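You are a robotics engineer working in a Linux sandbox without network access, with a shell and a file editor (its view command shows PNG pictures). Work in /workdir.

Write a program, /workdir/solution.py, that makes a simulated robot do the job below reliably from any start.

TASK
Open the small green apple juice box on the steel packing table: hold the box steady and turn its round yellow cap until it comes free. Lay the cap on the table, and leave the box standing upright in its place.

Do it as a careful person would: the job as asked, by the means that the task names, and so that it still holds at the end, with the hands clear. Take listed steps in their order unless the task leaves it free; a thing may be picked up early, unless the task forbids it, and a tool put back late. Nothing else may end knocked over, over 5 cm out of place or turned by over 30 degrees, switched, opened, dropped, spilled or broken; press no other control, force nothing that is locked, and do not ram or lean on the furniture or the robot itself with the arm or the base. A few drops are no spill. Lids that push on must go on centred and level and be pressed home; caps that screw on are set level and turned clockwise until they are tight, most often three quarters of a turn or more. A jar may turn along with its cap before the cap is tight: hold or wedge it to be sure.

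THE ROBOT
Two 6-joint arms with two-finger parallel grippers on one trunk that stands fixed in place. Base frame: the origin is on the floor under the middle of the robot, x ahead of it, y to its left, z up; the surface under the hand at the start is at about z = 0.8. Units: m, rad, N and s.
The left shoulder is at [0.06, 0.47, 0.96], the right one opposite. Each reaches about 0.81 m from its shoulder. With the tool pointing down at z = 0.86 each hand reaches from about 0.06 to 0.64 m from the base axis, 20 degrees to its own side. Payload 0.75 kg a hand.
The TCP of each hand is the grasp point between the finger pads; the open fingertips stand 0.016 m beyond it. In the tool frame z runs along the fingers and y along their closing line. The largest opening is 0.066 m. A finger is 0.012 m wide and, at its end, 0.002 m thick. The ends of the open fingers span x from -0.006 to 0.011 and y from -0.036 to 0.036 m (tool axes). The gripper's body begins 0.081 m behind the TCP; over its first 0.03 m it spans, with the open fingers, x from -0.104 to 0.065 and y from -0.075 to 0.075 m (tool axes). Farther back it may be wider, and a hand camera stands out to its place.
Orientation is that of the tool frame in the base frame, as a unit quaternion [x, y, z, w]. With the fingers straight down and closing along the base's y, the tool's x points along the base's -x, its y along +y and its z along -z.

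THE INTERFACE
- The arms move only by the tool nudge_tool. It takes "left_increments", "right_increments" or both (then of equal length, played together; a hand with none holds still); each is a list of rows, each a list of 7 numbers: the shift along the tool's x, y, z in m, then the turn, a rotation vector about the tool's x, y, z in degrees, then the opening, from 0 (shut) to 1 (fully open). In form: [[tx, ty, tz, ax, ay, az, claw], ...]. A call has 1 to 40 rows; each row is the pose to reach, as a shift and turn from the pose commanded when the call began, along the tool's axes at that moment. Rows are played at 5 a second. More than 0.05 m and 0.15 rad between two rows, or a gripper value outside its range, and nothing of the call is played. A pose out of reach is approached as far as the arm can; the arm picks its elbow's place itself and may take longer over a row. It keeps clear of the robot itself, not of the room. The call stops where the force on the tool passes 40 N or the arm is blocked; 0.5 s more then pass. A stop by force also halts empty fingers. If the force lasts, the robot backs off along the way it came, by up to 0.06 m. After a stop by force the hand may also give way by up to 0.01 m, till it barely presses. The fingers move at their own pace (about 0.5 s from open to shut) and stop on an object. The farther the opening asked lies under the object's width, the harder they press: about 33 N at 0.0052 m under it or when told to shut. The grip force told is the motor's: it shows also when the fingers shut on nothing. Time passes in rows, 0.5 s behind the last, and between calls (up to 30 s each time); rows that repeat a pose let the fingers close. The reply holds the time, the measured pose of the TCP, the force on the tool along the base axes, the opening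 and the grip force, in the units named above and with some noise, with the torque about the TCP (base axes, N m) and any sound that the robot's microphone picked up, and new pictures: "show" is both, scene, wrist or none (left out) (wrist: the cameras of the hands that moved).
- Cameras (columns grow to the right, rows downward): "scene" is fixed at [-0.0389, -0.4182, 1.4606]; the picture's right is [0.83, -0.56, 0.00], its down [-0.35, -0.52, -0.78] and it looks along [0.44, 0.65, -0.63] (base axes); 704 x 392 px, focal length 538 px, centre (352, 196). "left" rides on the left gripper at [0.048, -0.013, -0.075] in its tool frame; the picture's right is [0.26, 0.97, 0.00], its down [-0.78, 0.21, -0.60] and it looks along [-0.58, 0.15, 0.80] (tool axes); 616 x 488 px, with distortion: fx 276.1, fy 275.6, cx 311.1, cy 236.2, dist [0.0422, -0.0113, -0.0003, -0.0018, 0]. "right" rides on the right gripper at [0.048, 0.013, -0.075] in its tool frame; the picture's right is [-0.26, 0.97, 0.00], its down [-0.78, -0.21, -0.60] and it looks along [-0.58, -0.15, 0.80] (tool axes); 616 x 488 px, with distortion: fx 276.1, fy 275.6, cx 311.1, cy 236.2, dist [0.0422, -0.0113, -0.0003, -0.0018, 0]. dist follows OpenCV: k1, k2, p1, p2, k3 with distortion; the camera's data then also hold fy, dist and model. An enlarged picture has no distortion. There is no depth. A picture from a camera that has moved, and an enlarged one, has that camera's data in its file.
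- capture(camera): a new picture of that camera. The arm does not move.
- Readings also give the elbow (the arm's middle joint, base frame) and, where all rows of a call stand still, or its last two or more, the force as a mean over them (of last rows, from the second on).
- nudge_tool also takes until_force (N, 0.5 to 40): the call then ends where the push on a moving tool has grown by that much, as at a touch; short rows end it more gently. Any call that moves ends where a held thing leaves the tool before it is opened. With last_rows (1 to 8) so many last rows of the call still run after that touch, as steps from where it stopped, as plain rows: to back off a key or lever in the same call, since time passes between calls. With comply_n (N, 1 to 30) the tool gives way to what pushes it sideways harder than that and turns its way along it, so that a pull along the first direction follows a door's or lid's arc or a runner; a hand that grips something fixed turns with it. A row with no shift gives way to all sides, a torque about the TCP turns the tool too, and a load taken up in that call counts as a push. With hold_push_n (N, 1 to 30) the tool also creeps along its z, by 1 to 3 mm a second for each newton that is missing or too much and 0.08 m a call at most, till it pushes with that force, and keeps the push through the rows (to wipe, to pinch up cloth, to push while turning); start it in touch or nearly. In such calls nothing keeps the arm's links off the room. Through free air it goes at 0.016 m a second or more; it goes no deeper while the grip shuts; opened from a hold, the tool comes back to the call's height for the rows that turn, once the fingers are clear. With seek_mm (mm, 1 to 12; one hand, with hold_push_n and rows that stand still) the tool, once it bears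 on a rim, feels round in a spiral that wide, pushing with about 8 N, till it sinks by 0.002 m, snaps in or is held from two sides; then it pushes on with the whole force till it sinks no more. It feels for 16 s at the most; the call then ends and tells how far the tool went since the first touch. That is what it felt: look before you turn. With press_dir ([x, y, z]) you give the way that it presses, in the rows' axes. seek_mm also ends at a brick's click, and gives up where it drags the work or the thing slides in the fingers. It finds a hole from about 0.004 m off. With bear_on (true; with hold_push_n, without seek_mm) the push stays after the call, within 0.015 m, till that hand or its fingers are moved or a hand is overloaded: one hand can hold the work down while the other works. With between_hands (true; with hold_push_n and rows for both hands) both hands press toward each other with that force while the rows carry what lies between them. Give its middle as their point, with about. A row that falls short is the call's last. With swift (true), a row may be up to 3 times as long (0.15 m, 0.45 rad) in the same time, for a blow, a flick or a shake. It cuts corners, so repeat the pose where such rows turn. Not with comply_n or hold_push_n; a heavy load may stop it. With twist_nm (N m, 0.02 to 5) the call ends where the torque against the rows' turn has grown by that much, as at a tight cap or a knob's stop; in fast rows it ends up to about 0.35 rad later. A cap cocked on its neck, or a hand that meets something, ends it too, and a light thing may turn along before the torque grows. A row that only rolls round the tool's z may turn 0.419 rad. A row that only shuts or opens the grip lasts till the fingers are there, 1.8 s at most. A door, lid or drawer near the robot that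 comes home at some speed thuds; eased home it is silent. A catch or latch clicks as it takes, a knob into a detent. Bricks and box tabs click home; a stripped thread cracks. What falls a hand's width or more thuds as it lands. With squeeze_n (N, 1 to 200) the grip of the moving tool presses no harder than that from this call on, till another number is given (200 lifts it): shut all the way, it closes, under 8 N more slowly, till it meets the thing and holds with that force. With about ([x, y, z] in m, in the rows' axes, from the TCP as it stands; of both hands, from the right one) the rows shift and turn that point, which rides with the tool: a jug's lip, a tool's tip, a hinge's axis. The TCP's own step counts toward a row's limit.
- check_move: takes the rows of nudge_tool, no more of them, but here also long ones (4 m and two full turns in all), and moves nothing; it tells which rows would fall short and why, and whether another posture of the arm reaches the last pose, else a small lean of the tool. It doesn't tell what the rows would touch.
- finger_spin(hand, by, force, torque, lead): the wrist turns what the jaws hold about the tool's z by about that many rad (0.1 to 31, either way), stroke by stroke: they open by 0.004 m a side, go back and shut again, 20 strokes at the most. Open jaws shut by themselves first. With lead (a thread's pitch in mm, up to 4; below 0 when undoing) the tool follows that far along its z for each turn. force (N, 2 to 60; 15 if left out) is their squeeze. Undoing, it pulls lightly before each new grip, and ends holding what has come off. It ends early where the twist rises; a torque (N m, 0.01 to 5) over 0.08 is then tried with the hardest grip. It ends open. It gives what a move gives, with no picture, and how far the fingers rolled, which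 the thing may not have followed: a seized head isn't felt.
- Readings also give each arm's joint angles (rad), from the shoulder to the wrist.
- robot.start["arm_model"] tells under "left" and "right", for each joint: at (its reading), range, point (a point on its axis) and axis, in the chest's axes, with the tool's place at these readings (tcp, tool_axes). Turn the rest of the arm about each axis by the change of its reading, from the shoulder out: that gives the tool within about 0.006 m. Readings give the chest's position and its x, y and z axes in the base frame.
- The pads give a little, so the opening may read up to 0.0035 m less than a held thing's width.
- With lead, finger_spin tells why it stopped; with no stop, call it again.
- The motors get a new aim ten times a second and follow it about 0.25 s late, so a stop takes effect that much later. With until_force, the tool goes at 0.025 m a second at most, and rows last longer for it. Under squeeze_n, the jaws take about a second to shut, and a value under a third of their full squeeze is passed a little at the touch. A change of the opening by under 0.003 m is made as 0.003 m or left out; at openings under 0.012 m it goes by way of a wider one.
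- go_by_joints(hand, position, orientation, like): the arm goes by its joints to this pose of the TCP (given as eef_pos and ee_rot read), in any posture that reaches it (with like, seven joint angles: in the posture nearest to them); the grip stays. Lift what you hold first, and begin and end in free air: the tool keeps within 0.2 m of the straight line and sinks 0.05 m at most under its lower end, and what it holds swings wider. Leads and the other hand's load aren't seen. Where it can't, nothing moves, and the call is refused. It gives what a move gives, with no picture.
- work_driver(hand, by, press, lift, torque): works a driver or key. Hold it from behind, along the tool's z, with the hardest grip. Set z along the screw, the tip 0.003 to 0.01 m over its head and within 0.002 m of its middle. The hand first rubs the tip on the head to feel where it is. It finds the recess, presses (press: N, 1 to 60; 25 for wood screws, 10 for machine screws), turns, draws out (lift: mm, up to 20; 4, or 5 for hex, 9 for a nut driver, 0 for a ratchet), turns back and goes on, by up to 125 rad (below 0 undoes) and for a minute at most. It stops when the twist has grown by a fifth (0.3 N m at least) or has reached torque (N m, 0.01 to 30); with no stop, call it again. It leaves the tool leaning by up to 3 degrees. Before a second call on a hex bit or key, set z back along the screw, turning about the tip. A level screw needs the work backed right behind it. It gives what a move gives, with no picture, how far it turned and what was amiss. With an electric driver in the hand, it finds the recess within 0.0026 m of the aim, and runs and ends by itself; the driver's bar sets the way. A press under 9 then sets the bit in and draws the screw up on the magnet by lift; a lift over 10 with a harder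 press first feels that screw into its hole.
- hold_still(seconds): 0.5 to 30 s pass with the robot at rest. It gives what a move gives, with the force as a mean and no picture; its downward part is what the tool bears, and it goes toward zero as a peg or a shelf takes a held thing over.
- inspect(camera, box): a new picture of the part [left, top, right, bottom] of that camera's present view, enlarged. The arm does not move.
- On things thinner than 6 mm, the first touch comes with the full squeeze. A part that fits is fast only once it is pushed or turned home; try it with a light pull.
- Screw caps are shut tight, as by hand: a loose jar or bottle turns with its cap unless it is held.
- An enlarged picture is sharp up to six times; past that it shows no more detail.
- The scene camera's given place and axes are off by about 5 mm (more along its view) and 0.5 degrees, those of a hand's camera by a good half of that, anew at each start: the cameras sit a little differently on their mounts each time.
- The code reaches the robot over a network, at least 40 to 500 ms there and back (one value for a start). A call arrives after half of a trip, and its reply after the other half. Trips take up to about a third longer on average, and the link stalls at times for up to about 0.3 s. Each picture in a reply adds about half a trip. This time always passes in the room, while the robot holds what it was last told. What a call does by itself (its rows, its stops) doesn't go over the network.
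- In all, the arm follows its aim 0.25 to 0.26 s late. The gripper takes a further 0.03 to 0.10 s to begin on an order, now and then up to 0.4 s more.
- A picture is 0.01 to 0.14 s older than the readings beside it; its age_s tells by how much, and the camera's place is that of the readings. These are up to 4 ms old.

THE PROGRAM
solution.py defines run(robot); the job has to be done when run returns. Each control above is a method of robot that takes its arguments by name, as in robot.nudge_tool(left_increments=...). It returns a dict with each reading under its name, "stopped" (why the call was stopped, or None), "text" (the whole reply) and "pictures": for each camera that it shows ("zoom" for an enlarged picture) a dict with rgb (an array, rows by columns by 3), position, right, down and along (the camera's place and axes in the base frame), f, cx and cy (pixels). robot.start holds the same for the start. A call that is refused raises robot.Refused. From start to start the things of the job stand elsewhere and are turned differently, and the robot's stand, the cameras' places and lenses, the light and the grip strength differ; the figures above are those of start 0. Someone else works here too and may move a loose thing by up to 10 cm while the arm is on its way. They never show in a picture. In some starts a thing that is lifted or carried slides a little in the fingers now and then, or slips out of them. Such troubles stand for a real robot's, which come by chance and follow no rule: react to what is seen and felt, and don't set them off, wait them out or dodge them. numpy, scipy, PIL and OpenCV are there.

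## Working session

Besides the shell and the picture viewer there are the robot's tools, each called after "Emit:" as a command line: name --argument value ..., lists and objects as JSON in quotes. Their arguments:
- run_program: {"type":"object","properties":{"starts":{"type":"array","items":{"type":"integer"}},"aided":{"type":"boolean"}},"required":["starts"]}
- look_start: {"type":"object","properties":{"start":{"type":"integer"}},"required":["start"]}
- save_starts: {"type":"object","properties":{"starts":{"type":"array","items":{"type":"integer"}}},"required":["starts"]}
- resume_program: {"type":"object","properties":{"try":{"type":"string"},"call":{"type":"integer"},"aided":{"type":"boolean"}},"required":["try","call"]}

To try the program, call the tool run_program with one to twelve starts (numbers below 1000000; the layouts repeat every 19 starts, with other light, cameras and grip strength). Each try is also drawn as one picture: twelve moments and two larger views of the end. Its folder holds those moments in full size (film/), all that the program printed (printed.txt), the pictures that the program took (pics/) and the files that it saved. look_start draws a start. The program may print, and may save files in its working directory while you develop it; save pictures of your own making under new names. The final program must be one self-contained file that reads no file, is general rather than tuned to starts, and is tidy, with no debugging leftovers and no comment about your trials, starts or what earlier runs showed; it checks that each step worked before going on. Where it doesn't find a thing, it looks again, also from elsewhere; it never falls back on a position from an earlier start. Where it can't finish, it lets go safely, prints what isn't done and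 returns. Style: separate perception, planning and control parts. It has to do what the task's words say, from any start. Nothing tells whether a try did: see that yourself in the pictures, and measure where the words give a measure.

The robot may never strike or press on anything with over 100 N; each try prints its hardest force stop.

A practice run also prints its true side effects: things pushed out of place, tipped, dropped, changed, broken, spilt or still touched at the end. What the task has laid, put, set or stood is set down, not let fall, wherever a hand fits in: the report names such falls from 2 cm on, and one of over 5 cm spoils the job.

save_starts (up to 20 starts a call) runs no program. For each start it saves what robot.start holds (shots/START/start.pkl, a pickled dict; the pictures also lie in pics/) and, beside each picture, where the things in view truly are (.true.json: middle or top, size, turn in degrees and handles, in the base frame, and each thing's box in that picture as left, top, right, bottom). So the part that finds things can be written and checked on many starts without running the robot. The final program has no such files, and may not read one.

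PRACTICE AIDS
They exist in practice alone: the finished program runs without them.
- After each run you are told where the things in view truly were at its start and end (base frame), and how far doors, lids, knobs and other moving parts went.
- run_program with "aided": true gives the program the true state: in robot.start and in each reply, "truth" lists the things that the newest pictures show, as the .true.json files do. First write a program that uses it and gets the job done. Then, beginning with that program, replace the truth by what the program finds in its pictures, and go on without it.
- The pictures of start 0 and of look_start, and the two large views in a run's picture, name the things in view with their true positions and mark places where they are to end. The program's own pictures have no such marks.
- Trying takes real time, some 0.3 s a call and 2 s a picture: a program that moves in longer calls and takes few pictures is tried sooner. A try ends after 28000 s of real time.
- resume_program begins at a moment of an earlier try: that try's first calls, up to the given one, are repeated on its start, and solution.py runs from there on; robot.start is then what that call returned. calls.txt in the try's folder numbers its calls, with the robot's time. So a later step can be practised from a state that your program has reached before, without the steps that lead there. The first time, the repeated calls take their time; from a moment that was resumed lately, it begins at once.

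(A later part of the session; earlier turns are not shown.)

View /workdir/runs/064_start840031/film.png

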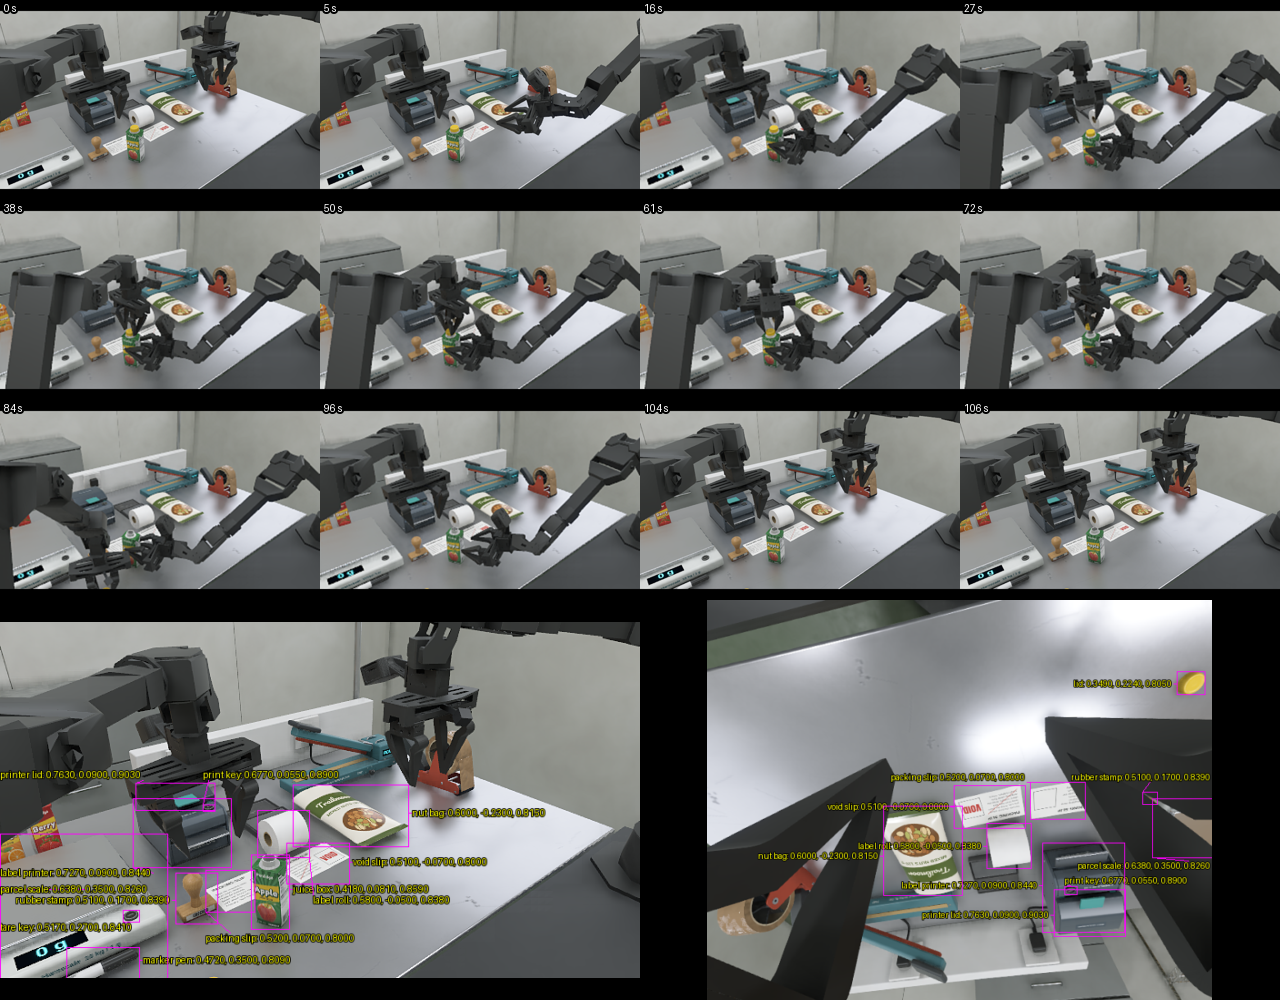

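```bash
cd /workdir && python3 - <<'EOF'
import glob,cv2,numpy as np
rows=[]
for r in sorted(glob.glob('runs/06[34]_*')):
    z=sorted(glob.glob(r+'/pics/*_zoom.png'))[-2:]
    ims=[cv2.resize(cv2.imread(f),(190,150),interpolation=cv2.INTER_AREA) for f in z]
    t=np.hstack(ims); cv2.putText(t,r[-6:],(3,14),cv2.FONT_HERSHEY_SIMPLEX,.5,(255,0,255),1); rows.append(t)
cv2.imwrite('/tmp/m.png',np.vstack([np.hstack(rows[i:i+4]) for i in range(0,20,4)]))
EOF
md5sum solution.py dev/final_v4.py runs/064_start840031/solution.py
```

```text
9e1dbda6756a4a815992369a8280c4e3  solution.py
9e1dbda6756a4a815992369a8280c4e3  dev/final_v4.py
9e1dbda6756a4a815992369a8280c4e3  runs/064_start840031/solution.py
```

View /tmp/m.png

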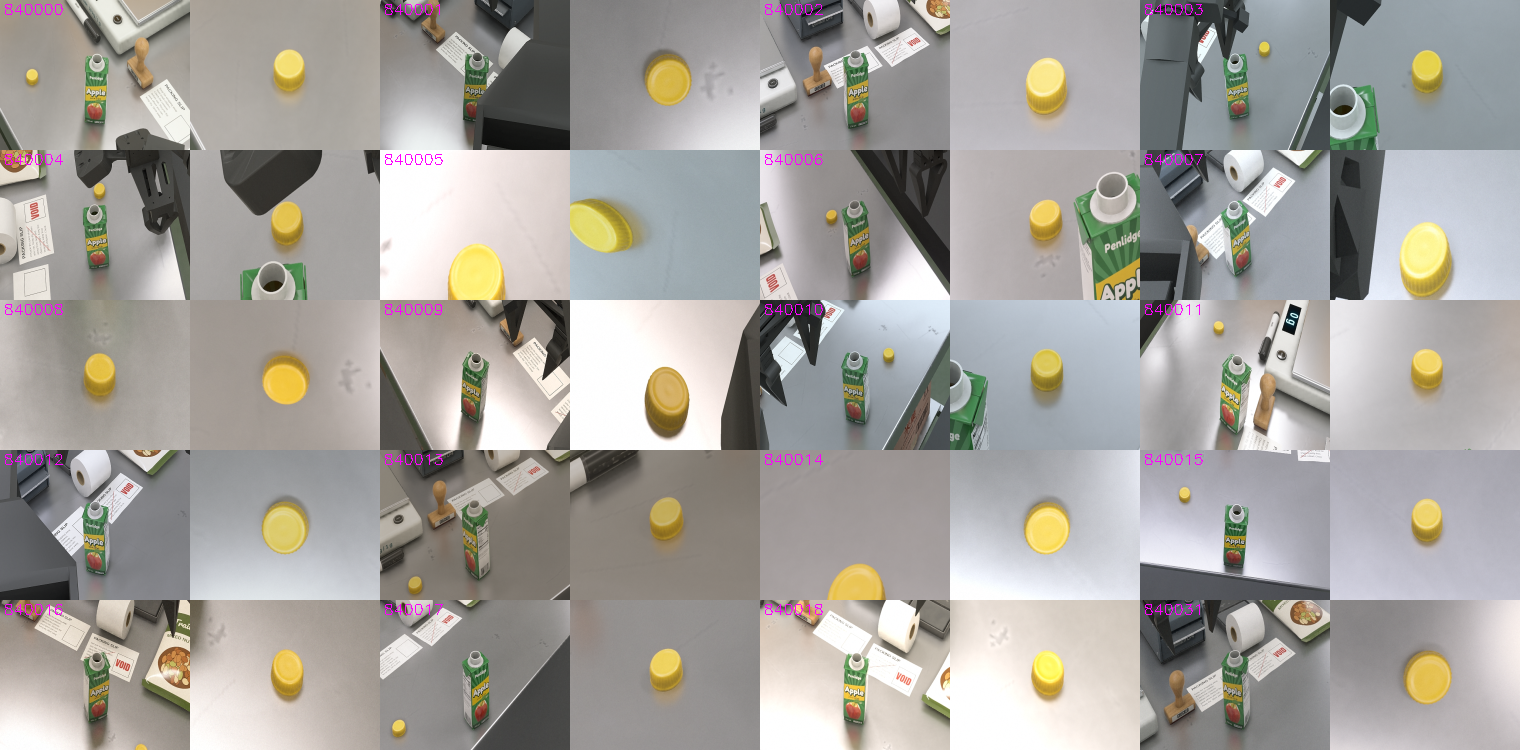

